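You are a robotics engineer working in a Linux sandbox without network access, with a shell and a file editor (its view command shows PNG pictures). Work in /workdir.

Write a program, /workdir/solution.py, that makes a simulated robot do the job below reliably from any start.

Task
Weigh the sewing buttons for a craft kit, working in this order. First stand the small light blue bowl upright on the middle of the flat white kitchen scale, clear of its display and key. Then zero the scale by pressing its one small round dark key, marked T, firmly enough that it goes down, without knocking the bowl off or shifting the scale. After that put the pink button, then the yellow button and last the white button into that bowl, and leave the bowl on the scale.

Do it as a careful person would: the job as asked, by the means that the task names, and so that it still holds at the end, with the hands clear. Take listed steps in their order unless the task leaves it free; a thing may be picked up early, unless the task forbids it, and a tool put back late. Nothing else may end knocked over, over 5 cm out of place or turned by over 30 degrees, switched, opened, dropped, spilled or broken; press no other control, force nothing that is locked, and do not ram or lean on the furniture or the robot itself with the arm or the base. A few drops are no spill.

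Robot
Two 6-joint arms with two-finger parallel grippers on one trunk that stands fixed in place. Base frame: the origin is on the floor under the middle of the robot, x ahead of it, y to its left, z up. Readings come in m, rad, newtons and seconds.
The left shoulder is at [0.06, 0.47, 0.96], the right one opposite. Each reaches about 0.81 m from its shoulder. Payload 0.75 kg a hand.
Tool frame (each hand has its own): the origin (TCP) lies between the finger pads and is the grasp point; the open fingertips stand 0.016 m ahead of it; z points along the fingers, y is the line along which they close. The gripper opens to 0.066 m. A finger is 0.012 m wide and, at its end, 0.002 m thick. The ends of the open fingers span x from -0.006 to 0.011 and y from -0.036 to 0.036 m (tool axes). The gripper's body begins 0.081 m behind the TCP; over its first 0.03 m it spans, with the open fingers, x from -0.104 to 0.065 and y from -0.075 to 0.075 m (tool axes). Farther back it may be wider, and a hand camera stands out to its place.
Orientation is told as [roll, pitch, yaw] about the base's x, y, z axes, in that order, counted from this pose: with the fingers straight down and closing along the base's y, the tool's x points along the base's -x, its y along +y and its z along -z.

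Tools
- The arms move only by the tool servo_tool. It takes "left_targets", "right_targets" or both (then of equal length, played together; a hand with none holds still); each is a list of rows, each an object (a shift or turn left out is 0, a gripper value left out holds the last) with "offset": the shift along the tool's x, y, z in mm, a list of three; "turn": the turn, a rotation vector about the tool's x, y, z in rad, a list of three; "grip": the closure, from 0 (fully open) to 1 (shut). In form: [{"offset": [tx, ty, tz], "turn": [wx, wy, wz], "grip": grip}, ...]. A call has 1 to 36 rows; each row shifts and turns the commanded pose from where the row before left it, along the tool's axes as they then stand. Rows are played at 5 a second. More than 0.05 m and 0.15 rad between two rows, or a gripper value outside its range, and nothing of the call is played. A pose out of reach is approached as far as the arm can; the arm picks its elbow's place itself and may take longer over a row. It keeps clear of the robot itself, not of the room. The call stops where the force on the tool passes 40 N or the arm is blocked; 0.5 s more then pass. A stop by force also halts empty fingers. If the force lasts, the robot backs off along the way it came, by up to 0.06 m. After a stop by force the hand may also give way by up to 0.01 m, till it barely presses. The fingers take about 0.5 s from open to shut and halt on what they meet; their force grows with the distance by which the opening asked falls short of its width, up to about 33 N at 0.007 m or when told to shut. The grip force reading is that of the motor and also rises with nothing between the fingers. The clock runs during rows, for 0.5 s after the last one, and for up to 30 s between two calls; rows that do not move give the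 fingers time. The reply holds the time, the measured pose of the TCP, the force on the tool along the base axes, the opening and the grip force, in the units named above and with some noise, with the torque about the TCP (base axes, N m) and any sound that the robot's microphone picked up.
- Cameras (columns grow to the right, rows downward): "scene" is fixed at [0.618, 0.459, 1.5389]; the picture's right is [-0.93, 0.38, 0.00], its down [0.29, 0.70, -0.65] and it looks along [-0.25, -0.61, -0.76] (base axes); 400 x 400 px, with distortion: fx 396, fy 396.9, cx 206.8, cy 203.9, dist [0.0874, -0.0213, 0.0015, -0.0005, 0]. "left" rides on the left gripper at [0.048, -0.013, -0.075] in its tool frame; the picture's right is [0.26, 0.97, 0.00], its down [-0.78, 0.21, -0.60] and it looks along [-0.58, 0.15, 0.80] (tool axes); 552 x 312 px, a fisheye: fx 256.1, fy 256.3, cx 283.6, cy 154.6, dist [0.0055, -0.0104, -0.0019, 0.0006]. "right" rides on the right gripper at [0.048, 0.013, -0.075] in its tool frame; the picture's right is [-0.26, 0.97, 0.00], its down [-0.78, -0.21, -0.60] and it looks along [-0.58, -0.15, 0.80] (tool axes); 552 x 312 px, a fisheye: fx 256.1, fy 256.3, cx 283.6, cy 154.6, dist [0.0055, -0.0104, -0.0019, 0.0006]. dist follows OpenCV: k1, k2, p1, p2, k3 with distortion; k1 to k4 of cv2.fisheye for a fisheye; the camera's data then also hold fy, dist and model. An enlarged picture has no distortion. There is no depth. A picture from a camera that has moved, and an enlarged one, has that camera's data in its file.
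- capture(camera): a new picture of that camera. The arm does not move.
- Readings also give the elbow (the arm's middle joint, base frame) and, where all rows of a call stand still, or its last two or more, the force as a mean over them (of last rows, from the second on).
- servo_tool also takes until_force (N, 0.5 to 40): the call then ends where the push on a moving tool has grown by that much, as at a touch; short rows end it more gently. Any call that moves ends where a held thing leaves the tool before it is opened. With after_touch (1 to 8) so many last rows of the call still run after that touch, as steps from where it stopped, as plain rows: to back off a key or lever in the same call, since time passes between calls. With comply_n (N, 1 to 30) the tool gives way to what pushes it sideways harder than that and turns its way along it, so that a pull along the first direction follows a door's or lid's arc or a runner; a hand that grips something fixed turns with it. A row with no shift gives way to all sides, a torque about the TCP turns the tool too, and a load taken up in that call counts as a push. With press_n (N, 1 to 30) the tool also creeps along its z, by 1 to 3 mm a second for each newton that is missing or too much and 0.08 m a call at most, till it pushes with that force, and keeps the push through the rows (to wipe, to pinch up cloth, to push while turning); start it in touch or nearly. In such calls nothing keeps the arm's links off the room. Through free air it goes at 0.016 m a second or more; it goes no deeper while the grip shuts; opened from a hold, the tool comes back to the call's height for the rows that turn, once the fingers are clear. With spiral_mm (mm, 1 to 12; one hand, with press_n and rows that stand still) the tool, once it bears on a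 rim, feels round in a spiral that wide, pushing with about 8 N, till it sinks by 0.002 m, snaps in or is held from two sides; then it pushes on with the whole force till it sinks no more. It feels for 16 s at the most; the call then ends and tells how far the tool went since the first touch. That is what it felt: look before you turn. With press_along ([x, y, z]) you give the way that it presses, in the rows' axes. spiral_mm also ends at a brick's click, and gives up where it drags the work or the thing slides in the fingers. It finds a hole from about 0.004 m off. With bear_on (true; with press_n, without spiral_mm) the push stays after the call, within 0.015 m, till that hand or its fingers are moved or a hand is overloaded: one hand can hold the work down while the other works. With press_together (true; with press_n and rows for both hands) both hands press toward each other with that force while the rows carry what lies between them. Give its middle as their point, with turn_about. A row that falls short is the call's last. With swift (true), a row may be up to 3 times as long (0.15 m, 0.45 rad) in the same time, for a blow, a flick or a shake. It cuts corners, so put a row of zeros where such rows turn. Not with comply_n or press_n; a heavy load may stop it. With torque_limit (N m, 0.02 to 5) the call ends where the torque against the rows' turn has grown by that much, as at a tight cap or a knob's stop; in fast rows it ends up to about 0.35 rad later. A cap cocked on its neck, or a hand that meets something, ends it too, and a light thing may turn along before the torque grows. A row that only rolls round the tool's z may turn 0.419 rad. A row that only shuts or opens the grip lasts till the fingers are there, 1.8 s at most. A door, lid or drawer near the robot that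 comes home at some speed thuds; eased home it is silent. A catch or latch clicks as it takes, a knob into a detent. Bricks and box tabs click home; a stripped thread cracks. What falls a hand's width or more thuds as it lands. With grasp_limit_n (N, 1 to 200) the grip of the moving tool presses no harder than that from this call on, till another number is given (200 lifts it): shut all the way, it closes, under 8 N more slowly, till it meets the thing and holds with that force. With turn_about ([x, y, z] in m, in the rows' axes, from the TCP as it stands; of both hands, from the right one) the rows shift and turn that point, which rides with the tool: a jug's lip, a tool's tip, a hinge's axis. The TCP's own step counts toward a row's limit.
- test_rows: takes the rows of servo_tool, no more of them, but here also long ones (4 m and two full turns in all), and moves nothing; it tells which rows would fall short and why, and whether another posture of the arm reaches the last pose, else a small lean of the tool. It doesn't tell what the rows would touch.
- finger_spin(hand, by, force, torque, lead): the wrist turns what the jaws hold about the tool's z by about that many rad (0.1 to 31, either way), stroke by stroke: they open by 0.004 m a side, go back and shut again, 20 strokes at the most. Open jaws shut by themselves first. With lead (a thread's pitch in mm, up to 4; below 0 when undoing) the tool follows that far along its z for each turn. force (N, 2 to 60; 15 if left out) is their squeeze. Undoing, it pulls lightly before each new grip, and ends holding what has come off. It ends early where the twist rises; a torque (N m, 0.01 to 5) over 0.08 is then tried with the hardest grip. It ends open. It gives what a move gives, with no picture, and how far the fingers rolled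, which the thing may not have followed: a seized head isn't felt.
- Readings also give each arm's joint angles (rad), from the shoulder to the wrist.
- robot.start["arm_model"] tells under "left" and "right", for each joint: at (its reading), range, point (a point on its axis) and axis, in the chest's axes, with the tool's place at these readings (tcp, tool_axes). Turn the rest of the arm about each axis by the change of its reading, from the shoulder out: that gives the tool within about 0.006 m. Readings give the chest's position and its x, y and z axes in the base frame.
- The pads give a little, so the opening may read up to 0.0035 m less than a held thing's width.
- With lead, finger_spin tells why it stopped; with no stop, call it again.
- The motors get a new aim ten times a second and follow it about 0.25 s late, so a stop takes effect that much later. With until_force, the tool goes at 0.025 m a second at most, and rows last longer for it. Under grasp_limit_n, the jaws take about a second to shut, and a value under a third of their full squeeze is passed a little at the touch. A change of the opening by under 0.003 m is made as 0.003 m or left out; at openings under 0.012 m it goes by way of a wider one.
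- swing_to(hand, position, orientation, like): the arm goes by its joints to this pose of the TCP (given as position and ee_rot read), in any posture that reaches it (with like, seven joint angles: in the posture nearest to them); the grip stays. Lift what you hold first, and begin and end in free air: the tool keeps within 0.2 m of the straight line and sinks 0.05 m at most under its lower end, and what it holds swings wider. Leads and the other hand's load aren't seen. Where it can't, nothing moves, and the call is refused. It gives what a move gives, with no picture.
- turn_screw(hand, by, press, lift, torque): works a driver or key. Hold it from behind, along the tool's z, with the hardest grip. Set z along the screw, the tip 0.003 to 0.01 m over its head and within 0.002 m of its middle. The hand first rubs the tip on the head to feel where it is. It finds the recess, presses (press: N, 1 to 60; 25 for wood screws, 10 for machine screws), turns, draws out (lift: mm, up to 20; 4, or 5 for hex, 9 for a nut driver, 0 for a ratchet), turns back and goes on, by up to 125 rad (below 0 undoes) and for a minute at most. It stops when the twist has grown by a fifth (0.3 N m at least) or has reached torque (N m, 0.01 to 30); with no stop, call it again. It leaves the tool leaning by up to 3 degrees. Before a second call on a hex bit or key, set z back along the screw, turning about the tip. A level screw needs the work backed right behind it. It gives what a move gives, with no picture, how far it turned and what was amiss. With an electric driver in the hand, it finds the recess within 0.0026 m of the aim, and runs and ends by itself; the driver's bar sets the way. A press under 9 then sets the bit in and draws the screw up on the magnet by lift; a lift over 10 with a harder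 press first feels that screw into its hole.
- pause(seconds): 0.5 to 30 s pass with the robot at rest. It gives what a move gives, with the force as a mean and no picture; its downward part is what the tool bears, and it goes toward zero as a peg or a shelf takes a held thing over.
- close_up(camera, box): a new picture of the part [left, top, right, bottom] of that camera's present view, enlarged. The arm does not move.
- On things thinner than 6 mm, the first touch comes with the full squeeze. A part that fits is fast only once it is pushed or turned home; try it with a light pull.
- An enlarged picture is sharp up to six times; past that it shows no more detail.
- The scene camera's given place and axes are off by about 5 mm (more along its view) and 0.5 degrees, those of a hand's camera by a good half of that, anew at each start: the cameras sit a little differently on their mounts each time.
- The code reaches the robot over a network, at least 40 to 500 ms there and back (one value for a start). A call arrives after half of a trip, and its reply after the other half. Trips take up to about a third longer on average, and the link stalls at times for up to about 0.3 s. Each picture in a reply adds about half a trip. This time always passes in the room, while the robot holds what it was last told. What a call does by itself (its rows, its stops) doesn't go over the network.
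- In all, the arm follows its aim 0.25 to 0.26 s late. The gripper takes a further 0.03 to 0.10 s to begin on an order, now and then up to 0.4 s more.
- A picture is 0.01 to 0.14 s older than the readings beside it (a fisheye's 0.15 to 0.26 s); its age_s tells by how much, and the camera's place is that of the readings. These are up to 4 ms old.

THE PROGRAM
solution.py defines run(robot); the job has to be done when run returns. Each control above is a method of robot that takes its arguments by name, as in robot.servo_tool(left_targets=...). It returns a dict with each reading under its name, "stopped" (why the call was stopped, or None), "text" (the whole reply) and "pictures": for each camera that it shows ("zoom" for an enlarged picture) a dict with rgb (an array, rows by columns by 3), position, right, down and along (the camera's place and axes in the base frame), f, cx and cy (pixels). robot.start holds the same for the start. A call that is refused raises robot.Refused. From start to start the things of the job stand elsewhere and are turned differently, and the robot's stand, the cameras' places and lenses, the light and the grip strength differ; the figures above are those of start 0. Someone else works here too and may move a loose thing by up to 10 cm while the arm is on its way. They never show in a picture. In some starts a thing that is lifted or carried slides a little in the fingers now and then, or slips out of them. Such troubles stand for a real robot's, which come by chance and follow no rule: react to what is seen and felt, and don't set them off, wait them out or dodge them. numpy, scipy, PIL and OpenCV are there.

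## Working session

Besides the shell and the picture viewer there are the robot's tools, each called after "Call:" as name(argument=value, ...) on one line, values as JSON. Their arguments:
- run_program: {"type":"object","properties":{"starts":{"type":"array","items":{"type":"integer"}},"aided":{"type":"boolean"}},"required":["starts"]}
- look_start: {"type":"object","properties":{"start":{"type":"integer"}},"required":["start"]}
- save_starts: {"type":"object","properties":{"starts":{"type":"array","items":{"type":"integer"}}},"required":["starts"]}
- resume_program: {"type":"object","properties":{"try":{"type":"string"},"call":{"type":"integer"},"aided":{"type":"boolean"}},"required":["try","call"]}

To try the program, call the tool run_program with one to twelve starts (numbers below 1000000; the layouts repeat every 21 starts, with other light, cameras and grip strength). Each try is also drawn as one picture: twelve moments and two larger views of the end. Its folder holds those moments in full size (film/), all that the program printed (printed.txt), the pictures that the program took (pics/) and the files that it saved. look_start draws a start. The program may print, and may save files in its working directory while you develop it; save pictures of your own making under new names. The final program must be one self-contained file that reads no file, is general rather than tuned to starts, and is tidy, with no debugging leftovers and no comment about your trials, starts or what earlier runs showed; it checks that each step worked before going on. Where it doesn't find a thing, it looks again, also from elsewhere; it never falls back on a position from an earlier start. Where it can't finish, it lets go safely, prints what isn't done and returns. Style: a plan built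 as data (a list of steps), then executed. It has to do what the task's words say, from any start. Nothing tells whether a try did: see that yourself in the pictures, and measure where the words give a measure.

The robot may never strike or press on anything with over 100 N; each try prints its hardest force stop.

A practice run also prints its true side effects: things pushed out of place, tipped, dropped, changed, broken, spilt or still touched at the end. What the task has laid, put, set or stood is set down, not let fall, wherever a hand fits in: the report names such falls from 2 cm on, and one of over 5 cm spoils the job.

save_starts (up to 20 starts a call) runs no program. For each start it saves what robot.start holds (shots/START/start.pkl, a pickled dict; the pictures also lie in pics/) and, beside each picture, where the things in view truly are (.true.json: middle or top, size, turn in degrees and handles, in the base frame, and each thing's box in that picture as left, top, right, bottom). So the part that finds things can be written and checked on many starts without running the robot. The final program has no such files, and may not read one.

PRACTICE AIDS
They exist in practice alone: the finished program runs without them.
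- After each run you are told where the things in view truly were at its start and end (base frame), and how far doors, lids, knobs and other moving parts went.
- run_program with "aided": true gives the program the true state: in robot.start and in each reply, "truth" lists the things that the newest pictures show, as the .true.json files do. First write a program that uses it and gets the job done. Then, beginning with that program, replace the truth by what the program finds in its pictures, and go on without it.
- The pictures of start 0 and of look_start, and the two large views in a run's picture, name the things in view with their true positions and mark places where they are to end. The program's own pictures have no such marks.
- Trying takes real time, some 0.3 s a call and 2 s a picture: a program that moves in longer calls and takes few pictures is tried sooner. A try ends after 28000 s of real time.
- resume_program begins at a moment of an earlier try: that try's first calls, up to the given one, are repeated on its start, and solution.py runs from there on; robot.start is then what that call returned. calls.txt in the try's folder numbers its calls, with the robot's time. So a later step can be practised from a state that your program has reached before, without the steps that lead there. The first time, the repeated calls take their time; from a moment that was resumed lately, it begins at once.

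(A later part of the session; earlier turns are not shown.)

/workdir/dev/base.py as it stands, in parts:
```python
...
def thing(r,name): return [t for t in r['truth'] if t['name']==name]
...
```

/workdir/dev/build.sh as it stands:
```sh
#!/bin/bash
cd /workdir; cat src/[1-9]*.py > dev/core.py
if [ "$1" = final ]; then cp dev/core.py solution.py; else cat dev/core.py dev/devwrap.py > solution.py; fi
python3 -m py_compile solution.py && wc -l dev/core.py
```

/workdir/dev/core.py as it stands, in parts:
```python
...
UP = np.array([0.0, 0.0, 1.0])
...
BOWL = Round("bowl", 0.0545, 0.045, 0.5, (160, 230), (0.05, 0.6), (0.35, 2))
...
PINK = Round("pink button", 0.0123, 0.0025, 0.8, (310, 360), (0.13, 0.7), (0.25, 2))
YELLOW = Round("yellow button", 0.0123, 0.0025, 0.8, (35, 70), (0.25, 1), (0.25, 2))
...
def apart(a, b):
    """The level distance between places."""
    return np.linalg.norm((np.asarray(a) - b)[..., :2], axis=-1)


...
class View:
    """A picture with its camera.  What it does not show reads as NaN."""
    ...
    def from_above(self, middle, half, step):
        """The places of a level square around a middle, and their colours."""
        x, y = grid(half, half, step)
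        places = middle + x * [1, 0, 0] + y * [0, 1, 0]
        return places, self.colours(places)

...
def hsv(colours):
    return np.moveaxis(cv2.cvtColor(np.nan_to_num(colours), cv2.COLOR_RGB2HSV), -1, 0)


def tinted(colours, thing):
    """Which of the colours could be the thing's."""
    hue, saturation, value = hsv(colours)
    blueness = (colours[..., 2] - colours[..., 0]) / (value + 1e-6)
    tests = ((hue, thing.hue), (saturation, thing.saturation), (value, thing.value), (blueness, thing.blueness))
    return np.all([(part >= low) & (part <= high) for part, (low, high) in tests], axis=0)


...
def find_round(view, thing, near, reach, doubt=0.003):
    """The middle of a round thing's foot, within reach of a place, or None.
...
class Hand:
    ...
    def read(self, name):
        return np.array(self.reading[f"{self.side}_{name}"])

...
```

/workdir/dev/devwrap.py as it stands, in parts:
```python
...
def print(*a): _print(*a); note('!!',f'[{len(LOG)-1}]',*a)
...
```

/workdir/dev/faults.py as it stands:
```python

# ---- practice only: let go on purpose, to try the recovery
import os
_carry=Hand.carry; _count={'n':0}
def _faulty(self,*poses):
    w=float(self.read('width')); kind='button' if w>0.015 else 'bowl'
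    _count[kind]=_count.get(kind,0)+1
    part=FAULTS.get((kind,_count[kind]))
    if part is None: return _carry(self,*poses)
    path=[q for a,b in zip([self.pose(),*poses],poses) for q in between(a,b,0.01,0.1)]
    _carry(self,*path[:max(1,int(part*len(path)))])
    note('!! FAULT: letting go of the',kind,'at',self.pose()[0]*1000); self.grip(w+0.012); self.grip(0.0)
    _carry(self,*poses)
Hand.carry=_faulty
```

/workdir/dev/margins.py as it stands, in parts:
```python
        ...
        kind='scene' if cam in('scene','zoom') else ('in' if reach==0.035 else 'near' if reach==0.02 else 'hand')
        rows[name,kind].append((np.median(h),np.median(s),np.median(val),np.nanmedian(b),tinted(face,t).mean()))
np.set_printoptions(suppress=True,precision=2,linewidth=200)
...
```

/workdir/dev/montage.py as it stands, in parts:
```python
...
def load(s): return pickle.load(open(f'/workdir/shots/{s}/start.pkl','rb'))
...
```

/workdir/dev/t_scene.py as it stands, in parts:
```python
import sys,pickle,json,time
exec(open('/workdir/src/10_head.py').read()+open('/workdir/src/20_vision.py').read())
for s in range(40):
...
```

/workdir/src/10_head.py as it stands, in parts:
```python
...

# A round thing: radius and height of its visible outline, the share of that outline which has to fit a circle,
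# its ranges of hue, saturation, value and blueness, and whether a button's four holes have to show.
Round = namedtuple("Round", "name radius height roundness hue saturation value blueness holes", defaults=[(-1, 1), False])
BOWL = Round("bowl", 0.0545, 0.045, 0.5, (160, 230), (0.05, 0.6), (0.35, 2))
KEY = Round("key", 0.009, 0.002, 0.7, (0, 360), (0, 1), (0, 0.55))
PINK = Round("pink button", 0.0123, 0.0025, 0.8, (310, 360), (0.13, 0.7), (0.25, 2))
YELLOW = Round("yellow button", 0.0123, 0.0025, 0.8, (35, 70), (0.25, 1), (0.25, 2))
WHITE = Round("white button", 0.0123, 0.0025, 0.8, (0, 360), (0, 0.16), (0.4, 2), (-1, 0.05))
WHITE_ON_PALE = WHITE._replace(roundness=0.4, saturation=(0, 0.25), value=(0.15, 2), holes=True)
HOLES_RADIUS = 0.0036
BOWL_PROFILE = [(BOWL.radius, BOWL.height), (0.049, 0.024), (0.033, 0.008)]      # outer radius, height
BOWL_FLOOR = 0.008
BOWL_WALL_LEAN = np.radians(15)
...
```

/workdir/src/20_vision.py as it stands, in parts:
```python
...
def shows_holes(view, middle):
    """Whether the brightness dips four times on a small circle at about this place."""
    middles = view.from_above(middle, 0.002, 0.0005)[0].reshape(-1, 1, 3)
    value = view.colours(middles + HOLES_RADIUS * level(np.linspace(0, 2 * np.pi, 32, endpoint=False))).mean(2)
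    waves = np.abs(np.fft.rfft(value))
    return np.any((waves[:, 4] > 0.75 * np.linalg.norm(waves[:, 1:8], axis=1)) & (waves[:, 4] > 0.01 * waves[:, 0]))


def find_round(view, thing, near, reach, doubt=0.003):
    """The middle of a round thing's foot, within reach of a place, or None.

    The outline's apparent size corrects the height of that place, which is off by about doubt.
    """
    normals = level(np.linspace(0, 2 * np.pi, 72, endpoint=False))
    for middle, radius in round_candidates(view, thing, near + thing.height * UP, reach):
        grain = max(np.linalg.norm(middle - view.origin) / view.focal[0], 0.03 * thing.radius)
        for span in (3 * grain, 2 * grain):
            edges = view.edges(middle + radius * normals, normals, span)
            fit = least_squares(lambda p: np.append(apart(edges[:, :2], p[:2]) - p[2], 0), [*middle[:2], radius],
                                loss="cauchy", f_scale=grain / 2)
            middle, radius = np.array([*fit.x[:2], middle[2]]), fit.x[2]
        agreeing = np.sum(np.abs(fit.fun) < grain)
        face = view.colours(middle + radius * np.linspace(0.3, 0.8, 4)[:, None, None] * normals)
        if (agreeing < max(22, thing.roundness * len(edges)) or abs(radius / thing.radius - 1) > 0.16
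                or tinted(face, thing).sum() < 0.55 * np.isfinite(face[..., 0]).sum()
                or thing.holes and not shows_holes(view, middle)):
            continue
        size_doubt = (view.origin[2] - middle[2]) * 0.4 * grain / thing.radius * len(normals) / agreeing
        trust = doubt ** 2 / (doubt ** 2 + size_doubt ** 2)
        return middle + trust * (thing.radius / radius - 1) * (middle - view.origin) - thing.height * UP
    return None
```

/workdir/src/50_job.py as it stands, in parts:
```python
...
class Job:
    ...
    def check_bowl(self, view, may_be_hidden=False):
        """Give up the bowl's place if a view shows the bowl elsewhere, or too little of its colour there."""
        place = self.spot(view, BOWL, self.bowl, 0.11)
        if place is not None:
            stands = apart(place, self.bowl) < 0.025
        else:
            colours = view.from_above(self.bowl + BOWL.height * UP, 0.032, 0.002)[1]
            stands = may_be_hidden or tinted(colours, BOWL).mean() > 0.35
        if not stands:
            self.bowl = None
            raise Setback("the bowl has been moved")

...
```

```bash
cd /workdir; sed -i 's/rows\[name,kind\].append((np.median(h)/rows[name,kind].append((np.median(h)/; s/tinted(face,t).mean()))/tinted(face,t).mean(),int(f[5:8]),int(f.split("start")[1].split("\/")[0]),c,r[2]*1000))/' dev/margins.py; python3 dev/margins.py 2>/dev/null | tail -n +16 | head -110
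```

```text
('white button', 'near')
[[ 47.21   0.08   0.37  -0.08   0.14  18.    32.   275.   771.39]
 [ 46.69   0.08   0.39  -0.08   0.37  18.    32.   374.   778.63]
 [ 46.49   0.08   0.4   -0.08   0.51  18.    32.   281.   772.26]
 [ 45.75   0.08   0.4   -0.08   0.54  18.    32.   286.   773.71]
 [ 44.03   0.1    0.41  -0.1    0.58  17.    31.   350.   773.69]
 [ 43.8    0.07   0.45  -0.07   0.75  18.    29.   286.   775.42]
 [ 47.07   0.08   0.42  -0.08   0.77  18.    32.   266.   773.58]
 [ 44.15   0.07   0.46  -0.07   0.81  18.    29.   317.   778.74]]
 by value
[[ 47.21   0.08   0.37  -0.08   0.14  18.    32.   275.   771.39]
 [ 46.69   0.08   0.39  -0.08   0.37  18.    32.   374.   778.63]
 [ 46.49   0.08   0.4   -0.08   0.51  18.    32.   281.   772.26]
 [ 45.75   0.08   0.4   -0.08   0.54  18.    32.   286.   773.71]
 [ 44.03   0.1    0.41  -0.1    0.58  17.    31.   350.   773.69]
 [ 47.07   0.08   0.42  -0.08   0.77  18.    32.   266.   773.58]]
('white button', 'in')
[[195.17   0.05   0.97   0.05   0.52  17.    31.   428.   786.7 ]
 [199.07   0.02   1.     0.02   0.92  13.    17.   231.   785.88]
 [ 43.29   0.03   0.98  -0.03   0.96  13.    13.   154.   786.98]
 [ 46.91   0.04   0.62  -0.04   0.99  11.     6.   231.   791.17]
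 [ 87.16   0.01   0.95  -0.     0.99  13.    18.   162.   791.05]
 [ 58.97   0.03   0.74  -0.03   1.    11.     9.   187.   790.28]
 [ 49.     0.02   0.78  -0.02   1.    11.     5.   167.   791.39]
 [183.96   0.01   0.76   0.     1.    11.     3.   191.   789.18]]
 by value
[[ 46.91   0.04   0.62  -0.04   0.99  11.     6.   231.   791.17]
 [ 48.47   0.04   0.69  -0.04   1.    16.    27.   177.   793.05]
 [ 47.51   0.03   0.72  -0.03   1.    16.    22.   156.   792.6 ]
 [ 44.01   0.03   0.73  -0.03   1.    15.    19.   173.   791.83]
 [ 46.48   0.04   0.74  -0.04   1.    14.    16.   152.   792.27]
 [ 48.28   0.02   0.74  -0.02   1.    16.    23.   152.   791.72]]
('pink button', 'near')
[[343.32   0.62   0.42  -0.43   0.82  18.    32.   136.   762.87]
 [342.6    0.62   0.47  -0.44   0.83  18.    32.   125.   762.42]
 [341.24   0.54   0.62  -0.37   0.87  16.    24.    86.   764.41]
 [339.07   0.55   0.55  -0.36   0.88  11.     3.    91.   764.5 ]
 [341.03   0.51   0.7   -0.34   0.9   14.    16.    79.   761.74]
 [340.96   0.53   0.61  -0.36   0.9   17.    29.   100.   762.55]
 [340.51   0.52   0.68  -0.35   0.91  18.    29.   103.   762.42]
 [341.21   0.57   0.55  -0.39   0.91  18.    29.   128.   763.01]]
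 by value
[[343.32   0.62   0.42  -0.43   0.82  18.    32.   136.   762.87]
 [342.6    0.62   0.47  -0.44   0.83  18.    32.   125.   762.42]
 [341.21   0.57   0.55  -0.39   0.91  18.    29.   128.   763.01]
 [339.07   0.55   0.55  -0.36   0.88  11.     3.    91.   764.5 ]
 [340.66   0.52   0.6   -0.35   0.95  16.    22.    81.   762.25]
 [341.03   0.52   0.6   -0.35   0.94  16.    27.    98.   761.91]]
('yellow button', 'near')
[[ 44.35   0.87   0.32  -0.87   0.82  17.    31.   277.   777.57]
 [ 45.49   0.87   0.39  -0.87   0.89  18.    29.   192.   782.44]
 [ 45.2    0.87   0.4   -0.87   0.94  18.    32.   196.   781.52]
 [ 47.4    0.8    0.58  -0.8    0.96  17.    29.   180.   762.91]
 [ 46.58   0.76   0.65  -0.76   0.98  13.    16.   130.   762.68]
 [ 46.88   0.74   0.69  -0.74   0.98  16.    24.   116.   763.13]
 [ 47.36   0.73   0.7   -0.73   0.98  14.    16.   109.   762.52]
 [ 46.71   0.8    0.61  -0.8    0.98  11.     5.   132.   763.28]]
 by value
[[ 44.35   0.87   0.32  -0.87   0.82  17.    31.   277.   777.57]
 [ 45.49   0.87   0.39  -0.87   0.89  18.    29.   192.   782.44]
 [ 45.2    0.87   0.4   -0.87   0.94  18.    32.   196.   781.52]
 [ 45.11   0.85   0.49  -0.85   0.99  17.    30.   227.   779.42]
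 [ 47.4    0.8    0.58  -0.8    0.96  17.    29.   180.   762.91]
 [ 46.71   0.8    0.61  -0.8    0.98  11.     5.   132.   763.28]]
[[ 29.88   0.15   0.64  -0.16   0.31  17.    29.   249.   777.05]
 [171.88   0.06   0.42   0.05   0.34  17.    30.   381.   778.42]
 [ 28.54   0.13   0.77  -0.14   0.45  11.     8.   216.   759.28]
 [  0.     0.     0.    -0.05   0.47  17.    31.   399.   760.6 ]
 [170.19   0.05   0.41   0.04   0.47  17.    30.   429.   760.3 ]
 [171.59   0.05   0.48   0.04   0.48  11.     8.   498.   776.91]
 [182.89   0.05   0.91   0.05   0.5   13.    17.   190.   760.94]
 [188.61   0.04   0.58   0.03   0.52  17.    30.   347.   778.93]
 [173.98   0.05   0.48   0.04   0.56  17.    30.   393.   759.93]
 [139.29   0.02   0.41   0.01   0.6   11.     8.   450.   778.12]
 [158.19   0.04   0.59   0.02   0.6   17.    29.   340.   777.4 ]
 [163.12   0.05   0.45   0.03   0.61  17.    30.   363.   777.76]
 [191.53   0.04   0.65   0.04   0.61  17.    29.   388.   778.01]
 [142.62   0.04   0.53   0.01   0.66  17.    29.   436.   778.32]
 [106.94   0.04   0.52  -0.     0.71  17.    29.   323.   759.17]
 [169.93   0.04   0.52   0.03   0.72  11.     8.   396.   760.  ]]
[[196.38   0.22   0.1    0.11   0.39  11.     3.    23.   757.54]
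 [  0.     0.     0.     0.2    0.4   12.    10.    22.   760.94]
 [196.43   0.24   0.37   0.21   0.41  17.    30.   231.   779.85]
 [195.96   0.25   0.41   0.21   0.45  16.    27.   135.   779.54]
 [192.4    0.2    0.44   0.2    0.48  16.    27.   167.   779.47]
 [198.21   0.26   0.45   0.19   0.48  17.    31.   226.   776.01]
 [193.39   0.25   0.48   0.18   0.49  17.    31.   281.   776.27]
 [193.79   0.26   0.45   0.19   0.49  18.    32.   200.   774.31]
 [197.39   0.26   0.48   0.19   0.51  18.    32.   140.   755.72]
 [199.88   0.24   0.41   0.22   0.52  17.    30.   169.   779.86]]
```

```bash
cd /workdir; grep -h -A1 ' blue ' runs/01[5-8]*/notes.txt | grep -v '^--' | paste - - | awk '{print $3, $NF=="None"?"None":"found"}' | sort -n | head -12; cat > dev/bluem.py <<'E'
import pickle,sys,glob,numpy as np,cv2,collections
sys.path.insert(0,'/workdir/dev')
from core import *
out=[]
for f in sorted(glob.glob('runs/01[4-9]*/log.pkl')):
    LOG,KEEP=pickle.load(open(f,'rb'))
    for k in KEEP:
        if k[0]!='check': continue
        _,c,o,ax,g,b=k; j=c
        while not LOG[j][2].get('pictures'): j-=1
        cam,pic=list(LOG[j][2]['pictures'].items())[0]
        if cam not in('left','right'): continue
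        v=View(pic,g); v.origin,v.axes=o,ax
        col=v.from_above(b+BOWL.height*UP,0.032,0.002)[1]
        h,s,val=hsv(col)
        out.append([tinted(col,BOWL._replace(value=(lo,2))).mean() for lo in (0.35,0.25,0.2)]+[np.median(val),np.median(s),int(f[5:8]),int(f.split("start")[1].split("/")[0]),c])
a=np.array(out); np.set_printoptions(suppress=True,precision=2,linewidth=200); print(len(a)); print(a[np.argsort(a[:,0])][:15])
E
python3 dev/bluem.py
```

```text
10.6 None
21.8 None
31.4 found
37.6 None
43.8 found
44.2 None
45.6 found
47.8 found
48.3 found
48.9 found
49.2 found
50.4 foundTraceback (most recent call last):
  File "/workdir/dev/bluem.py", line 9, in <module>
    _,c,o,ax,g,b=k; j=c
    ^^^^^^^^^^^^
ValueError: too many values to unpack (expected 6)
```

```bash
cd /workdir; sed -i 's/_,c,o,ax,g,b=k; j=c/_,c,o,ax,g,b=k[:6]; j=c/' dev/bluem.py; python3 dev/bluem.py;  grep -A1 ' blue ' runs/01[5-8]*/notes.txt | grep -v '^--' | paste - - | awk '{print $4, $1, $2, $NF=="None"?"None":"found"}' | sort -n | head -12
```

```text
80
[[  0.02   0.02   0.02   0.6    0.42  15.    18.   124.  ]
 [  0.04   0.05   0.05   0.02   0.41  15.    19.    51.  ]
 [  0.08   0.08   0.08   0.65   0.33  15.    18.    91.  ]
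 [  0.12   0.12   0.12   0.03   0.33  15.    18.    48.  ]
 [  0.22   0.22   0.22   0.75   0.08  15.    18.   157.  ]
 [  0.35   0.52   0.58   0.36   0.25  17.    30.   231.  ]
 [  0.47   0.55   0.58   0.43   0.18  18.    32.   378.  ]
 [  0.49   0.62   0.66   0.41   0.24  16.    27.   135.  ]
 [  0.5    0.59   0.61   0.45   0.2   16.    27.   167.  ]
 [  0.51   0.65   0.67   0.4    0.25  17.    30.   169.  ]
 [  0.51   0.61   0.62   0.44   0.22  16.    26.   139.  ]
 [  0.52   0.6    0.61   0.45   0.26  18.    32.   200.  ]
 [  0.54   0.61   0.62   0.44   0.26  18.    32.   140.  ]
 [  0.55   0.63   0.66   0.46   0.21  16.    22.   146.  ]
 [  0.56   0.61   0.62   0.48   0.23  17.    31.   281.  ]]
10.6 runs/017_start31/notes.txt: [171] None
21.8 runs/017_start31/notes.txt: [212] None
31.4 runs/017_start30/notes.txt: [231] found
37.6 runs/018_start32/notes.txt: [378] None
43.8 runs/018_start32/notes.txt: [200] found
44.2 runs/018_start32/notes.txt: [140] None
45.6 runs/017_start30/notes.txt: [169] found
47.8 runs/016_start26/notes.txt: [139] found
48.3 runs/016_start27/notes.txt: [135] found
48.9 runs/017_start31/notes.txt: [281] found
49.2 runs/016_start27/notes.txt: [167] found
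50.4 runs/017_start31/notes.txt: [242] found
```

```bash
cd /workdir; cat > dev/regress.py <<'E'
import pickle,sys,glob,numpy as np,cv2,collections
sys.path.insert(0,'/workdir/dev')
from core import *
from multiprocessing import Pool
NEW={'pink button':PINK._replace(saturation=(0.13,0.85),value=(0.2,2)),'yellow button':YELLOW._replace(value=(0.2,2))}
OLD={'pink button':PINK._replace(saturation=(0.13,0.7),value=(0.25,2)),'yellow button':YELLOW._replace(value=(0.25,2))}
def one(f):
    out=[]; n=0
    LOG,KEEP=pickle.load(open(f,'rb'))
    gains={}
    for k in KEEP:
        if k[0] in('inbowl','check'):
            j=k[1]
            while not LOG[j][2].get('pictures'): j-=1
            gains[list(LOG[j][2]['pictures'])[0]]=k[4]
    gains['scene']=gains.get('zoom',1.0)
    for k in KEEP:
        if k[0]!='find' or k[4] not in NEW: continue
        _,c,o,ax,name,near,reach,r=k; j=c
        while not LOG[j][2].get('pictures'): j-=1
        cam,pic=list(LOG[j][2]['pictures'].items())[0]
        v=View(pic,gains.get(cam,1.0))
        if cam in('left','right'):
            if o[2]>1.3: continue
            v.origin,v.axes=o,ax
        rd=0.6 if reach==0.02 else 0.45 if reach==0.035 else 0.8
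        a,b=(find_round(v,t[name]._replace(roundness=rd),near,reach) for t in (OLD,NEW)); n+=1
        if (a is None)!=(b is None) or (a is not None and apart(a,b)>0.002): out.append((f,c,cam,name,reach,None if a is None else (a*1000).round(),None if b is None else (b*1000).round()))
    return n,out
if __name__=='__main__':
    with Pool(4) as p:
        res=p.map(one,sorted(glob.glob('runs/01[1-9]*/log.pkl')))
    print(sum(r[0] for r in res))
    for r in res:
        for o in r[1]: print(*o)
E
time python3 dev/regress.py
```

```text
628
runs/018_start30/log.pkl 130 left pink button 0.13 None [539.  87. 780.]
runs/018_start30/log.pkl 149 left pink button 0.13 None [539.  88. 781.]
runs/018_start30/log.pkl 168 left pink button 0.13 None [539.  88. 781.]
runs/018_start30/log.pkl 187 left pink button 0.13 None [539.  87. 780.]
runs/018_start30/log.pkl 206 left pink button 0.13 None [539.  88. 781.]
runs/018_start30/log.pkl 225 left pink button 0.13 None [539.  87. 781.]
runs/018_start30/log.pkl 253 left pink button 0.02 None [538.  88. 782.]
real	4m29.989s
user	6m5.595s
sys	0m17.345s
```

```bash
cd /workdir; python3 - <<'E'
import re
p='src/10_head.py'; s=open(p).read()
s=s.replace('(310, 360), (0.13, 0.7), (0.25, 2))','(310, 360), (0.13, 0.85), (0.2, 2))').replace('(35, 70), (0.25, 1), (0.25, 2))','(35, 70), (0.25, 1), (0.2, 2))')
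s=s.replace('WHITE_ON_PALE = ','BOWL_IN_SHADE = BOWL._replace(value=(0.2, 2))\nWHITE_ON_PALE = ')
open(p,'w').write(s)
p='src/50_job.py'; s=open(p).read()
s=s.replace('tinted(colours, BOWL).mean() > 0.35','tinted(colours, BOWL_IN_SHADE).mean() > 0.35')
open(p,'w').write(s)
E
cat runs/018_start32/printed.txt; awk '/\[25[0-9]\]/{f=1} f' runs/018_start32/notes.txt | grep -v 'near \[520.   0. 7.*None' | cut -c1-190 | head -90
```

```text
stand the bowl on the scale: the right hand is empty
put the pink button into the bowl: the left hand is empty
put the yellow button into the bowl: the left hand is empty
put the white button into the bowl: the right hand is empty
put the white button into the bowl: the fingers do not come down on either side of the white button
put the white button into the bowl: the fingers do not come down on either side of the white button
done
  [250] mv r [ 535.2 -115.6  868. ] err [ 1.2 -1.9 -8.4] [-1.1  0.9 -0.2] F -2.5 w 66.0
  [252] mv r [ 440.6 -114.   870. ] err [-2.7  0.8 -0.8] [-0.3 -0.  -0. ] F -2.1 w 66.0
  [253] find white button near [520.   0. 778.] 420.0 -> [ -48.  -101.6   -3.3]
  [254] mv r [ 435.7 -117.9  869.2] err [ 1.4  0.1 -1.1] [ 0.1 -0.2  0. ] F -1.1 w 66.0
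  [255] find white button near [ 472.  -101.6  778. ] 130.0 -> [ 0.9  0.5 -4. ]
  [256] mv r [ 460.2 -106.8  806.2] err [-0.5 -5.1  0.7] [ 0.  -0.  -0.1] F 5.4 w 38.2
  [257] find white button near [ 472.9 -101.1  778. ] 130.0 -> [ 0.4  0.4 -6.1]
  [258] blue 83.2
  [258] find bowl near [531.6 -43.9 778. ] 110.0 -> [-0.6 -0.7  0.7]
  [259] mv r [ 473.3 -100.7  785.9] err [-0.8 -2.5 -1.2] [-0.3  0.4 -0.2] F 1.6 w 38.2
  [260] mv r [ 473.3 -100.7  785.9] err [2.1 0.3 0.2] [ 0.2 -0.2  0.1] F 3.1 w 38.2
  [261] mv r [ 473.3 -100.7  785.9] err [-0.3  0.1 -1.6] [-0.1 -0.   0.1] F -0.1 w 38.2
  [262] mv r [ 473.3 -100.7  779.9] err [-1.2  0.4  0.4] [ 0.3 -0.   0.1] F 3.2 w 38.2
  [265] lower True tip [ 472.3 -100.4  780. ] F 3.2 5.6@792.8 8.0@792.8 13.2@792.7
  [266] find white button near [ 472.3 -100.4  780. ] 20.0 -> [ 0.6  0.1 -6.5]
  [267] mv r [ 472.3 -100.4  795.6] err [-1.3 -0.1 -3.2] [-0.2  0.5  0. ] F -8.9 w 38.2
  [268] mv r [ 473.8 -100.6  787.6] err [ 1.5 -0.7  2.1] [-0.  -0.4 -0.2] F 2.8 w 38.2
  [269] mv r [ 473.8 -100.6  787.6] err [-0.6  2.   1.6] [ 0.3 -0.2  0.1] F 3.2 w 38.2
  [270] mv r [ 473.8 -100.6  787.6] err [ 0.9 -0.2  1.3] [ 0.2 -0.2  0.1] F 2.6 w 38.2
  [271] mv r [ 473.8 -100.6  781.6] err [ 0.1 -1.5 -0.7] [-0.2  0.2  0.1] F 4.0 w 38.2
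  [274] lower True tip [ 475.  -100.8  780.2] F 4.0 5.4@792.9 8.4@792.8 10.6@792.8
  [275] find white button near [ 475.  -100.8  780.2] 20.0 -> [-1.4  1.6 -8.8]
  [276] mv r [ 475.  -100.8  793.4] err [-0.6 -0.2 -4.5] [-0.5  0.3  0.2] F -8.0 w 38.2
  [277] mv r [472.6 -99.3 785.4] err [0.6 1.1 0.1] [ 0.3 -0.2 -0.3] F -5.7 w 38.2
  [278] mv r [472.6 -99.3 779.4] err [0.7 0.6 2.5] [ 0.3 -0.2 -0.2] F 4.7 w 38.2
  [280] lower True tip [473.2 -99.1 780.1] F 4.7 7.3@792.9 10.3@792.8
  [281] find white button near [473.2 -99.1 780.1] 20.0 -> [ 0.4 -2.2 -7.9]
  [282] mv r [473.2 -99.1 794.3] err [-1.2 -1.4 -0.7] [-0.6  0.4  0.5] F -8.3 w 38.2
  [283] mv r [ 472.9 -101.1  780.3] err [0.9 0.  1.5] [ 0.4 -0.4 -0.2] F 4.6 w 38.2
  [285] lower True tip [ 473.8 -101.5  780.1] F 4.6 7.0@792.8 10.2@792.8
  [286] find white button near [ 473.8 -101.5  780.1] 20.0 -> [-0.3 -0.2 -6.4]
  [287] mv r [ 473.8 -101.5  795.7] err [-1.5 -0.5 -2.3] [-0.2  0.4  0.1] F -8.5 w 38.2
!! [287] put the white button into the bowl: the fingers do not come down on either side of the white button
  [288] mv r [ 472.3 -102.   868. ] err [0.1 0.8 1.1] [-0.   0.2 -0.2] F -8.6 w 38.2
  [289] mv r [ 360.1 -520.   980. ] err [4.1 9.  7.3] [ 1.5 -0.9  0.1] F -6.5 w 38.2
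== [290] put the white button into the bowl
  [291] find bowl near [531.7 -42.  778. ] 50.0 -> [-0.9 -2.8  0.9]
  [292] mv r [486.1 -68.9 886.3] err [-1.9 -5.5 -4.6] [-1.4  0.4  0.2] F -3.4 w 66.0
  [293] find bowl near [531.6 -43.9 778. ] 130.0 -> [0.2 0.1 0.9]
  [293] find white button near [531.8 -43.8 790. ] 35.0 -> None
  [293] find white button near [520.   0. 760.] 420.0 -> [ 67.6 322.7  -0. ]
  [294] mv r [ 360.1 -520.   980. ] err [-0.4  5.5  7.2] [ 1.4 -0.1 -0. ] F -9.4 w 66.0
  [295] mv l [547.8 321.3 868. ] err [-0.9 -1.7 -2. ] [ 0.3  0.9 -0.1] F -2.2 w 65.8
  [296] find white button near [587.6 322.7 760. ] 130.0 -> None
  [296] find white button near [587.6 322.7 778. ] 130.0 -> None
  [297] mv l [360.1 520.  980. ] err [1.5 1.1 3.5] [-0.5 -0.8  0.1] F 1.8 w 65.8
  [304] mv l [439.5  35.4 868. ] err [ 0.7  2.1 -0.8] [1.3 0.3 0. ] F -3.5 w 65.8
  [306] mv l [360.1 520.  980. ] err [-1.3 -1.4 -2.3] [-1.2 -0.4 -0.3] F -9.4 w 65.8
  [307] mv r [ 535.2 -115.6  868. ] err [-1.1 -3.7 -5.5] [-1.2  0.5 -0.3] F -2.7 w 66.0
  [309] mv r [ 440.6 -114.   870. ] err [ 1.3 -1.7 -2. ] [-0.1 -0.1  0.5] F -3.0 w 66.0
  [310] find white button near [520.   0. 778.] 420.0 -> [ -47.2 -101.3   -5.3]
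  [311] mv r [ 436.5 -117.7  868. ] err [ 0.9 -0.4 -0.2] [ 0.2 -0.2  0.1] F -1.0 w 66.0
  [312] find white button near [ 472.8 -101.3  778. ] 130.0 -> [-0.1  0.6 -6. ]
  [313] mv r [ 455.2 -110.7  800.8] err [-1.3 -3.  -2. ] [ 0.1 -0.2 -0.1] F 5.0 w 38.2
  [314] find white button near [ 472.7 -100.7  778. ] 130.0 -> [ 1.1  1.8 -3.2]
  [315] blue 82.9
  [315] find bowl near [531.8 -43.8 778. ] 110.0 -> [-0.5 -0.8  1. ]
  [316] mv r [473.8 -98.9 788.8] err [-2.1 -1.1 -1.1] [-0.3  0.5 -0.1] F 2.5 w 38.2
  [317] mv r [473.8 -98.9 788.8] err [1.3 0.8 2.2] [-0.1 -0.1  0.1] F 2.6 w 38.2
  [318] mv r [473.8 -98.9 788.8] err [1.1 0.1 0.5] [-0.1 -0.2 -0. ] F 1.9 w 38.2
  [319] mv r [473.8 -98.9 782.8] err [-0.1  0.2  0.3] [ 0.2 -0.1 -0. ] F 5.4 w 38.2
  [321] lower True tip [473.7 -98.4 782.2] F 5.4 8.8@795.3 11.8@795.2
  [322] find white button near [473.7 -98.4 782.2] 20.0 -> [-0.4 -1.4 -6.7]
  [323] mv r [473.7 -98.4 797.5] err [-0.7 -0.9 -3.6] [-0.1  0.5  0.1] F -9.4 w 38.2
  [324] mv r [ 473.5 -100.   783.5] err [0.3 0.8 2.4] [ 0.  -0.5  0.1] F 5.2 w 38.2
  [327] lower True tip [473.5 -99.  782.7] F 5.2 5.6@796.9 7.4@795.8 9.1@795.7
  [328] find white button near [473.5 -99.  782.7] 20.0 -> [ 0.8 -0.5 -7.9]
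  [329] mv r [473.5 -99.  796.8] err [-2.2  0.2 -3.1] [-0.1  0.4 -0.3] F -9.3 w 38.2
  [330] mv r [ 474.1 -100.4  788.8] err [ 1.9 -0.6  1.9] [ 0.4 -0.4 -0.1] F 3.7 w 38.2
  [331] mv r [ 474.1 -100.4  788.8] err [-1.2 -1.3  0.8] [-0.2  0.2 -0.2] F 2.8 w 38.2
  [332] mv r [ 474.1 -100.4  788.8] err [-0.3 -0.8  0.2] [-0.3 -0.   0.1] F 3.3 w 38.2
  [333] mv r [ 474.1 -100.4  782.8] err [0.2 0.6 2. ] [ 0.4 -0.4  0.1] F 5.7 w 38.2
  [336] lower True tip [474.5 -99.8 782.4] F 5.7 7.0@795.5 9.0@795.4 11.5@795.4
  [337] find white button near [474.5 -99.8 782.4] 20.0 -> [-1.   0.1 -6.8]
  [338] mv r [474.5 -99.8 797.6] err [-1.1 -0.3 -3. ] [-0.4  0.6  0.1] F -9.2 w 38.2
  [339] mv r [ 473.3 -100.3  783.6] err [-0.7  1.3  2.3] [ 0.3 -0.3  0.1] F 4.8 w 38.2
  [341] lower True tip [471.9 -99.5 782.5] F 4.8 5.6@796.9 8.3@795.5
  [342] find white button near [471.9 -99.5 782.5] 20.0 -> [ 2.8 -0.2 -7.6]
  [343] mv r [471.9 -99.5 796.9] err [ 1.   0.2 -1.8] [-0.4  0.3 -0. ] F -8.7 w 38.2
!! [343] put the white button into the bowl: the fingers do not come down on either side of the white button
  [344] mv r [472.9 -99.3 868. ] err [ 0.1  0.5 -1. ] [-0.2 -0.1 -0.3] F -9.1 w 38.2
  [345] mv r [ 360.1 -520.   980. ] err [-0.2  5.9 12.1] [ 1.6 -0.4  0.2] F -10.2 w 38.2
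== [346] put the white button into the bowl
  [347] find bowl near [531.7 -42.  778. ] 50.0 -> [-0.9 -2.8  0.8]
  [348] mv r [486.3 -68.7 886.3] err [ 2.6 -4.1 -6.3] [-1.   0.1 -0.1] F -3.5 w 66.0
  [349] find bowl near [531.8 -43.8 778. ] 130.0 -> [-0.1  0.1  1. ]
  [349] find white button near [531.7 -43.7 790. ] 35.0 -> None
  [349] find white button near [520.   0. 760.] 420.0 -> [ -91.8 -111.5   -0.1]
  [350] mv r [ 360.1 -520.   980. ] err [1.7 3.6 8.1] [ 1.2 -0.4  0.1] F -6.3 w 66.0
  [355] find white button near [520.   0. 760.] 420.0 -> [ 10.  -18.3  -0. ]
```

```bash
cd /workdir; python3 - <<'E'
p='src/20_vision.py'; s=open(p).read()
s=s.replace('''def find_round(view, thing, near, reach, doubt=0.003):
    """The middle of a round thing's foot, within reach of a place, or None.

    The outline's apparent size corrects the height of that place, which is off by about doubt.
    """
''','''def find_round(view, thing, near, reach):
    """The middle of a round thing's foot, within reach of a place, or None.

    The outline's apparent size corrects the height of that place, unless the outline is too faint.
    """
''')
s=s.replace('''                or thing.holes and not shows_holes(view, middle)):''','''                or thing.faint and not shows_holes(view, middle)):''')
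s=s.replace('''        trust = doubt ** 2 / (doubt ** 2 + size_doubt ** 2)
''','''        trust = 0 if thing.faint else HEIGHT_DOUBT ** 2 / (HEIGHT_DOUBT ** 2 + size_doubt ** 2)
''')
open(p,'w').write(s)
p='src/10_head.py'; s=open(p).read()
s=s.replace('''# A round thing: radius and height of its visible outline, the share of that outline which has to fit a circle,
# its ranges of hue, saturation, value and blueness, and whether a button's four holes have to show.
Round = namedtuple("Round", "name radius height roundness hue saturation value blueness holes", defaults=[(-1, 1), False])
''','''# A round thing: radius and height of its visible outline, the share of that outline which has to fit a circle,
# and its ranges of hue, saturation, value and blueness.  A button with a faint outline is told by its four holes.
Round = namedtuple("Round", "name radius height roundness hue saturation value blueness faint",
                   defaults=[(-1, 1), False])
''')
s=s.replace('holes=True)','faint=True)')
s=s.replace('HOLES_RADIUS = 0.0036\n','HOLES_RADIUS = 0.0036\nHEIGHT_DOUBT = 0.003        # of a place as a hand\'s camera has it\n')
open(p,'w').write(s)
E
grep -n "holes\b" src/*.py; dev/build.sh; tail -3 runs/018_start30/solution.py | head -0; grep -n '^FAULTS' runs/018_start30/solution.py
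```

```text
src/10_head.py:35:# and its ranges of hue, saturation, value and blueness.  A button with a faint outline is told by its four holes.
src/20_vision.py:206:def shows_holes(view, middle):
src/20_vision.py:231:                or thing.faint and not shows_holes(view, middle)):
1034 dev/core.py
1093:FAULTS={('bowl',1):0.5,('button',1):0.9,('button',6):0.25,('button',10):1.0}
```

```bash
cd /workdir; (cat dev/core.py dev/devwrap.py; echo "FAULTS={('bowl',1):0.5,('button',1):0.9,('button',6):0.25,('button',10):1.0}"; cat dev/faults.py) > solution.py; python3 -m py_compile solution.py
```

```text
(no output)
```

Call:
run_program(starts=[30,32,33,34], aided=true)

```text
start 30: the program ran to its end; ended at 535 s after 308 calls; force stops 0; side effects: none; picture: runs/019_start30/film.png
truly, at the start (base frame, m): small bowl middle [0.67, -0.21, 0.783], turned 96.0 degrees; kitchen scale pan top [0.529, 0.034, 0.778], turned -45.0 degrees; kitchen scale tare button middle [0.494, -0.078, 0.779], slid to -0.0 (shut 0.0, open 0.002); button middle [0.513, 0.192, 0.762], turned -156.0 degrees; button middle [0.391, 0.21, 0.762], turned -82.0 degrees; button middle [0.358, 0.132, 0.762], turned 170.0 degrees; light green florist tape middle [0.53, 0.318, 0.766], turned -45.0 degrees; kitchen scale middle [0.516, 0.021, 0.769], turned -45.0 degrees; florist wire middle [0.612, 0.322, 0.761]; florist wire middle [0.626, 0.307, 0.761]; crepe leaf middle [0.654, 0.23, 0.762], its own corners [[0.63, 0.192, 0.763], [0.686, 0.24, 0.764], [0.667, 0.261, 0.763], [0.614, 0.21, 0.763]], 100% lying open; florist wire middle [0.641, 0.292, 0.761]; crepe leaf middle [0.689, 0.194, 0.762], its own corners [[0.669, 0.154, 0.763], [0.721, 0.207, 0.764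], [0.7, 0.227, 0.763], [0.651, 0.171, 0.763]], 100% lying open; gift note middle [0.622, 0.41, 0.761], its own corners [[0.61, 0.359, 0.76], [0.674, 0.422, 0.76], [0.635, 0.461, 0.76], [0.571, 0.398, 0.76]], 100% lying open; crepe petal middle [0.718, 0.12, 0.761], its own corners [[0.709, 0.093, 0.762], [0.742, 0.117, 0.762], [0.72, 0.144, 0.762], [0.69, 0.117, 0.761]], 100% lying open
truly, at the end (base frame, m): small bowl middle [0.529, 0.039, 0.801], turned 126.0 degrees; kitchen scale pan top [0.529, 0.034, 0.778], turned -45.0 degrees; kitchen scale tare button middle [0.494, -0.078, 0.779], slid to -0.0 (shut 0.0, open 0.002); button middle [0.528, 0.037, 0.791], turned -93.0 degrees; button middle [0.534, 0.033, 0.795], turned 177.0 degrees; light green florist tape middle [0.53, 0.318, 0.766], turned -45.0 degrees; gift note middle [0.622, 0.41, 0.761], its own corners [[0.61, 0.359, 0.76], [0.674, 0.422, 0.76], [0.635, 0.461, 0.76], [0.571, 0.398, 0.76]], 100% lying open; florist wire middle [0.612, 0.322, 0.761]; florist wire middle [0.626, 0.307, 0.761]; florist wire middle [0.641, 0.292, 0.761]
truly, parts that move: kitchen scale tare button slides from 0 (shut) to 2 (open) mm: -0 at the start, -0 to 2 on the way, -0 at the end
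stand the bowl on the scale: the right hand is empty
put the pink button into the bowl: the left hand is empty
put the yellow button into the bowl: the left hand is empty
put the white button into the bowl: the left hand is empty
put the white button into the bowl: the white button is not between the fingers
done

start 32: the program ran to its end; ended at 542 s after 288 calls; force stops 0; side effects: none; picture: runs/019_start32/film.png
truly, at the start (base frame, m): small bowl middle [0.691, -0.243, 0.783], turned -139.0 degrees; kitchen scale pan top [0.529, -0.037, 0.778], turned -45.0 degrees; kitchen scale tare button middle [0.494, -0.149, 0.779], slid to -0.0 (shut 0.0, open 0.002); button middle [0.45, 0.194, 0.762], turned -36.0 degrees; button middle [0.334, 0.101, 0.762], turned -43.0 degrees; button middle [0.343, 0.006, 0.762], turned -71.0 degrees; kitchen scale middle [0.516, -0.049, 0.769], turned -45.0 degrees; light green florist tape middle [0.53, 0.247, 0.766], turned -45.0 degrees
truly, at the end (base frame, m): small bowl middle [0.527, -0.036, 0.801], turned -128.0 degrees; kitchen scale pan top [0.529, -0.037, 0.778], turned -45.0 degrees; kitchen scale tare button middle [0.494, -0.149, 0.779], slid to -0.0 (shut 0.0, open 0.002); button middle [0.534, -0.044, 0.787], turned -50.0 degrees; button middle [0.533, -0.049, 0.791], turned -52.0 degrees; button middle [0.534, -0.03, 0.792], turned -72.0 degrees; gift note middle [0.622, 0.339, 0.761], its own corners [[0.61, 0.288, 0.76], [0.674, 0.352, 0.76], [0.635, 0.391, 0.76], [0.571, 0.327, 0.76]], 100% lying open; light green florist tape middle [0.53, 0.247, 0.766], turned -45.0 degrees; florist wire middle [0.612, 0.251, 0.761]
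truly, parts that move: kitchen scale tare button slides from 0 (shut) to 2 (open) mm: -0 at the start, -0 to 2 on the way, -0 at the end
stand the bowl on the scale: the right hand is empty
put the pink button into the bowl: the left hand is empty
put the yellow button into the bowl: the left hand is empty
put the white button into the bowl: the right hand is empty
done

start 33: the program ran to its end; ended at 344 s after 163 calls; force stops 0; side effects: none; picture: runs/019_start33/film.png
truly, at the start (base frame, m): small bowl middle [0.484, -0.177, 0.783], turned -58.0 degrees; kitchen scale pan top [0.448, 0.0, 0.778], turned -90.0 degrees; kitchen scale tare button middle [0.344, -0.055, 0.779], slid to -0.0 (shut 0.0, open 0.002); button middle [0.52, 0.194, 0.762], turned -68.0 degrees; button middle [0.413, 0.185, 0.762], turned 78.0 degrees; button middle [0.369, 0.214, 0.762], turned 97.0 degrees; kitchen scale middle [0.43, 0.0, 0.769], turned -90.0 degrees; crepe petal middle [0.604, -0.138, 0.761], its own corners [[0.591, -0.163, 0.762], [0.627, -0.146, 0.762], [0.61, -0.114, 0.762], [0.576, -0.135, 0.762]], 100% lying open; light green florist tape middle [0.65, 0.2, 0.766], turned -90.0 degrees; crepe petal middle [0.628, -0.208, 0.762], its own corners [[0.608, -0.228, 0.762], [0.648, -0.222, 0.761], [0.641, -0.188, 0.761], [0.602, -0.197, 0.762]], 100% lying open; crepe petal middle [0.617, -0.268, 0.761], its own corners [[0.591, -0.28, 0.762], [0.631, -0.289, 0.762], [0.637, -0.253, 0.762], [0.596, -0.248, 0.761]], 100% lying open; crepe petal middle [0.642, -0.073, 0.761], its own corners [[0.617, -0.086, 0.762], [0.657, -0.092, 0.762], [0.661, -0.058, 0.762], [0.62, -0.055, 0.761]], 100% lying open; crepe leaf middle [0.675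, 0.05, 0.762], its own corners [[0.631, 0.04, 0.763], [0.705, 0.034, 0.764], [0.706, 0.062, 0.763], [0.633, 0.065, 0.763]], 100% lying open; florist wire middle [0.71, 0.145, 0.761]; florist wire middle [0.71, 0.124, 0.761]; florist wire middle [0.71, 0.103, 0.761]
truly, at the end (base frame, m): small bowl middle [0.45, -0.002, 0.801], turned -40.0 degrees; kitchen scale pan top [0.448, 0.0, 0.778], turned -90.0 degrees; kitchen scale tare button middle [0.344, -0.055, 0.779], slid to -0.0 (shut 0.0, open 0.002); button middle [0.52, 0.194, 0.762], turned -68.0 degrees; button middle [0.413, 0.185, 0.762], turned 78.0 degrees; button middle [0.369, 0.214, 0.762], turned 97.0 degrees; crepe petal middle [0.617, -0.268, 0.761], its own corners [[0.591, -0.28, 0.762], [0.631, -0.289, 0.762], [0.637, -0.253, 0.762], [0.596, -0.248, 0.761]], 100% lying open
truly, parts that move: kitchen scale tare button slides from 0 (shut) to 2 (open) mm: -0 at the start, -0 to 2 on the way, -0 at the end
stand the bowl on the scale: the right hand is empty
zero the scale: the bowl has been moved
zero the scale: the bowl has been moved
zero the scale: the bowl has been moved
zero the scale: the bowl has been moved
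zero the scale: the bowl has been moved
zero the scale: the bowl has been moved
zero the scale: the bowl has been moved
zero the scale: the bowl has been moved
not done: zero the scale; put the pink button into the bowl; put the yellow button into the bowl; put the white button into the bowl; leave the bowl on the scale

start 34: the program ran to its end; ended at 670 s after 372 calls; force stops 0; side effects: none; picture: runs/019_start34/film.png
truly, at the start (base frame, m): small bowl middle [0.704, -0.178, 0.783], turned -122.0 degrees; kitchen scale pan top [0.529, -0.037, 0.778], turned -45.0 degrees; kitchen scale tare button middle [0.494, -0.149, 0.779], slid to -0.0 (shut 0.0, open 0.002); button middle [0.453, 0.094, 0.762], turned 7.0 degrees; button middle [0.378, 0.146, 0.762], turned 32.0 degrees; button middle [0.322, 0.009, 0.762], turned -174.0 degrees; light green florist tape middle [0.53, 0.247, 0.766], turned -45.0 degrees; kitchen scale middle [0.516, -0.049, 0.769], turned -45.0 degrees; florist wire middle [0.612, 0.251, 0.761]; florist wire middle [0.626, 0.236, 0.761]; crepe leaf middle [0.654, 0.159, 0.762], its own corners [[0.63, 0.121, 0.763], [0.686, 0.169, 0.764], [0.667, 0.19, 0.763], [0.614, 0.14, 0.763]], 100% lying open; florist wire middle [0.641, 0.221, 0.761]
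truly, at the end (base frame, m): small bowl middle [0.529, -0.035, 0.801], turned -99.0 degrees; kitchen scale pan top [0.529, -0.037, 0.778], turned -45.0 degrees; kitchen scale tare button middle [0.494, -0.149, 0.779], slid to -0.0 (shut 0.0, open 0.002); button middle [0.534, -0.04, 0.787], turned 50.0 degrees; button middle [0.535, -0.043, 0.791], turned 27.0 degrees; button middle [0.536, -0.045, 0.795], turned -162.0 degrees; light green florist tape middle [0.53, 0.247, 0.766], turned -45.0 degrees; gift note middle [0.622, 0.339, 0.761], its own corners [[0.61, 0.288, 0.76], [0.674, 0.352, 0.76], [0.635, 0.391, 0.76], [0.571, 0.327, 0.76]], 100% lying open; florist wire middle [0.612, 0.251, 0.761]
truly, parts that move: kitchen scale tare button slides from 0 (shut) to 2 (open) mm: -0 at the start, -0 to 2 on the way, -0 at the end
stand the bowl on the scale: the right hand is empty
put the pink button into the bowl: the left hand is empty
put the pink button into the bowl: the bowl has been moved
put the pink button into the bowl: the bowl has been moved
put the pink button into the bowl: the bowl has been moved
put the pink button into the bowl: the bowl has been moved
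put the pink button into the bowl: the bowl has been moved
put the yellow button into the bowl: the left hand is empty
put the yellow button into the bowl: the bowl has been moved
put the white button into the bowl: the left hand is empty
done
```

```bash
cd /workdir; grep -n -B3 -A3 'bowl has been moved' runs/019_start33/notes.txt | cut -c1-170 | head -50; echo; grep -B4 'bowl has been moved' runs/019_start34/notes.txt | cut -c1-170 | head -60; grep calib runs/019_start3[34]/notes.txt
```

```text
50-  [58] mv r [314.  -18.1 851.6] err [ 1.5 -1.6  0.9] [-1.2 -0.3 -0.3] F 3.9 w 66.0
51-  [59] blue 19.0
52-  [59] find bowl near [445.5   1.6 778. ] 110.0 -> [-31.2 -24.3  -5.6]
53:!! [59] zero the scale: the bowl has been moved
54-  [60] mv r [315.5 -19.7 868. ] err [-0.9  0.   1.8] [-0.5  0.2  0.2] F -7.4 w 66.0
55-  [61] mv r [ 359.8 -520.   980.1] err [ 0.3  3.7 -7.4] [ 2.   0.8 -0.1] F -4.8 w 66.0
56-== [62] zero the scale
--
78-  [88] mv r [314.  -18.1 851.6] err [ 0.3  0.6 -0.5] [-0.4 -0.2  0.1] F 4.6 w 66.0
79-  [89] blue 16.3
80-  [89] find bowl near [442.9   2.2 778. ] 110.0 -> [-28.8 -23.8  -4.9]
81:!! [89] zero the scale: the bowl has been moved
82-  [90] mv r [314.3 -17.6 868. ] err [-0.3  0.9 -0.8] [-0.1 -0.   0.3] F -7.6 w 66.0
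83-  [91] mv r [ 359.8 -520.   980.1] err [-2.1  0.5 -8. ] [2.1 0.6 0.1] F -4.8 w 66.0
84-== [92] zero the scale
--
93-  [100] mv r [314.  -18.1 851.6] err [ 1.2 -3.6  2.8] [-1.6 -0.4 -0.1] F 3.4 w 66.0
94-  [101] blue 25.7
95-  [101] find bowl near [441.7   2.5 778. ] 110.0 -> [-27.4 -25.   -3.9]
96:!! [101] zero the scale: the bowl has been moved
97-  [102] mv r [315.2 -21.7 868. ] err [-0.1  0.   5.5] [-0.2 -0.1  0. ] F -7.6 w 66.0
98-  [103] mv r [ 359.8 -520.   980.1] err [-0.9  2.7 -8.4] [ 2.   0.8 -0.1] F -4.5 w 66.0
99-== [104] zero the scale
--
108-  [112] mv r [314.  -18.1 851.6] err [ 0.5 -2.9  3.8] [-1.6 -0.4 -0.2] F 3.2 w 66.0
109-  [113] blue 25.3
110-  [113] find bowl near [441.2   2.6 778. ] 110.0 -> [-28.1 -24.   -2.9]
111:!! [113] zero the scale: the bowl has been moved
112-  [114] mv r [314.5 -21.  868. ] err [-0.1  0.   3.2] [-0.3 -0.2  0.3] F -7.6 w 66.0
113-  [115] mv r [ 359.8 -520.   980.1] err [ 0.2  2.3 -7.8] [1.8 0.6 0.2] F -4.1 w 66.0
114-== [116] zero the scale
--
123-  [124] mv r [314.  -18.1 851.6] err [-0.4 -3.3  4.4] [-1.4 -0.8 -0.5] F 2.8 w 66.0
124-  [125] blue 24.8
125-  [125] find bowl near [441.8   2.4 778. ] 110.0 -> [-28.1 -25.2  -4.7]
126:!! [125] zero the scale: the bowl has been moved
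127-  [126] mv r [313.6 -21.4 868. ] err [-0.1  0.5  2.5] [-0.3  0.   0.3] F -7.8 w 66.0
128-  [127] mv r [ 359.8 -520.   980.1] err [-0.4  0.7 -7.9] [ 1.7  0.7 -0.2] F -4.7 w 66.0
129-== [128] zero the scale
--
138-  [136] mv r [314.  -18.1 851.6] err [ 1.3 -0.8  4.1] [-1.6 -0.4 -0.2] F 2.9 w 66.0
139-  [137] blue 22.7
140-  [137] find bowl near [440.9   2.5 778. ] 110.0 -> [-22.7 -23.1  -3.9]
141:!! [137] zero the scale: the bowl has been moved
142-  [138] mv r [315.3 -18.9 868. ] err [0.9 1.3 3.6] [-0.2 -0.3  0.3] F -7.5 w 66.0
143-  [139] mv r [ 359.8 -520.   980.1] err [-0.5  0.8 -6. ] [ 2.   0.6 -0.1] F -4.8 w 66.0
144-== [140] zero the scale
--
153-  [148] mv r [314.  -18.1 851.6] err [-0.5 -3.1  2.5] [-1.9 -0.3 -0. ] F 2.5 w 66.0
154-  [149] blue 23.3

  [108] mv l [428.2  85.9 793. ] err [ 0.2 -2.3  0.9] [-0.   0.1  0. ] F 5.2 w 37.8
  [109] find pink button near [440.5  79.3 760. ] 130.0 -> [-0.9 -0.6  1.8]
  [110] blue 99.4
  [110] find bowl near [540.3 -26.8 778. ] 110.0 -> [-17.3 -22.7  -1.2]
!! [110] put the pink button into the bowl: the bowl has been moved
--
  [126] mv l [428.5  85.8 793. ] err [-0.7  0.   2.1] [-0. -0. -0.] F 5.0 w 38.2
  [127] find pink button near [440.8  79.2 760. ] 130.0 -> [-1.2 -0.5  1.5]
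  [128] blue 99.4
  [128] find bowl near [538.  -28.2 778. ] 110.0 -> [-14.9 -22.2  -0.8]
!! [128] put the pink button into the bowl: the bowl has been moved
--
  [144] mv l [428.7  85.5 792.2] err [0.7 0.3 2. ] [ 0.1  0.1 -0.3] F 5.2 w 38.2
  [145] find pink button near [441.   78.9 760. ] 130.0 -> [-1.6 -0.   1.6]
  [146] blue 99.3
  [146] find bowl near [540.5 -26.5 778. ] 110.0 -> [-18.5 -23.1  -1.4]
!! [146] put the pink button into the bowl: the bowl has been moved
--
  [162] mv l [428.4  85.7 792.8] err [ 0.6 -0.9  1.7] [-0.1  0.2  0. ] F 5.2 w 37.8
  [163] find pink button near [440.7  79.1 760. ] 130.0 -> [-0.8 -0.5  1.5]
  [164] blue 99.3
  [164] find bowl near [538.6 -28.3 778. ] 110.0 -> [-15.4 -21.5  -1.1]
!! [164] put the pink button into the bowl: the bowl has been moved
--
  [180] mv l [428.3  85.6 792.5] err [ 1.1 -0.3  2. ] [-0.1  0.2  0.2] F 5.1 w 37.4
  [181] find pink button near [440.6  79.  760. ] 130.0 -> [-0.8 -0.6  1.5]
  [182] blue 99.1
  [182] find bowl near [538.9 -27.9 778. ] 110.0 -> [-17.1 -22.1  -1.2]
!! [182] put the pink button into the bowl: the bowl has been moved
--
  [255] mv l [472.9  27.  809. ] err [0.2 0.2 1.4] [ 0.  -0.   0.2] F 1.7 w 38.2
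  [256] find yellow button near [489.5  15.5 778. ] 130.0 -> [-0.1  0.9  4.3]
  [257] blue 78.3
  [257] find bowl near [538.1 -28.  778. ] 110.0 -> [-13.8 -22.6  -0.9]
!! [257] put the yellow button into the bowl: the bowl has been moved
runs/019_start33/notes.txt:calib left [-5.7 -4.9 -2. ] [-14.2  -4.9  -5. ] [-1.2 -1.5  3.6]
runs/019_start33/notes.txt:calib right [-1.  -0.5 -3.2] [-6.1  5.9  5.8] [-1.3  2.1  4.6]
runs/019_start34/notes.txt:calib left [-4.2  0.9  0.7] [ 8.6  3.5 -1.3] [-0.6  4.   0.5]
runs/019_start34/notes.txt:calib right [-1.1 -1.5 -4.2] [7.6 9.7 3.5] [-3.7 -1.1  1.6]
```

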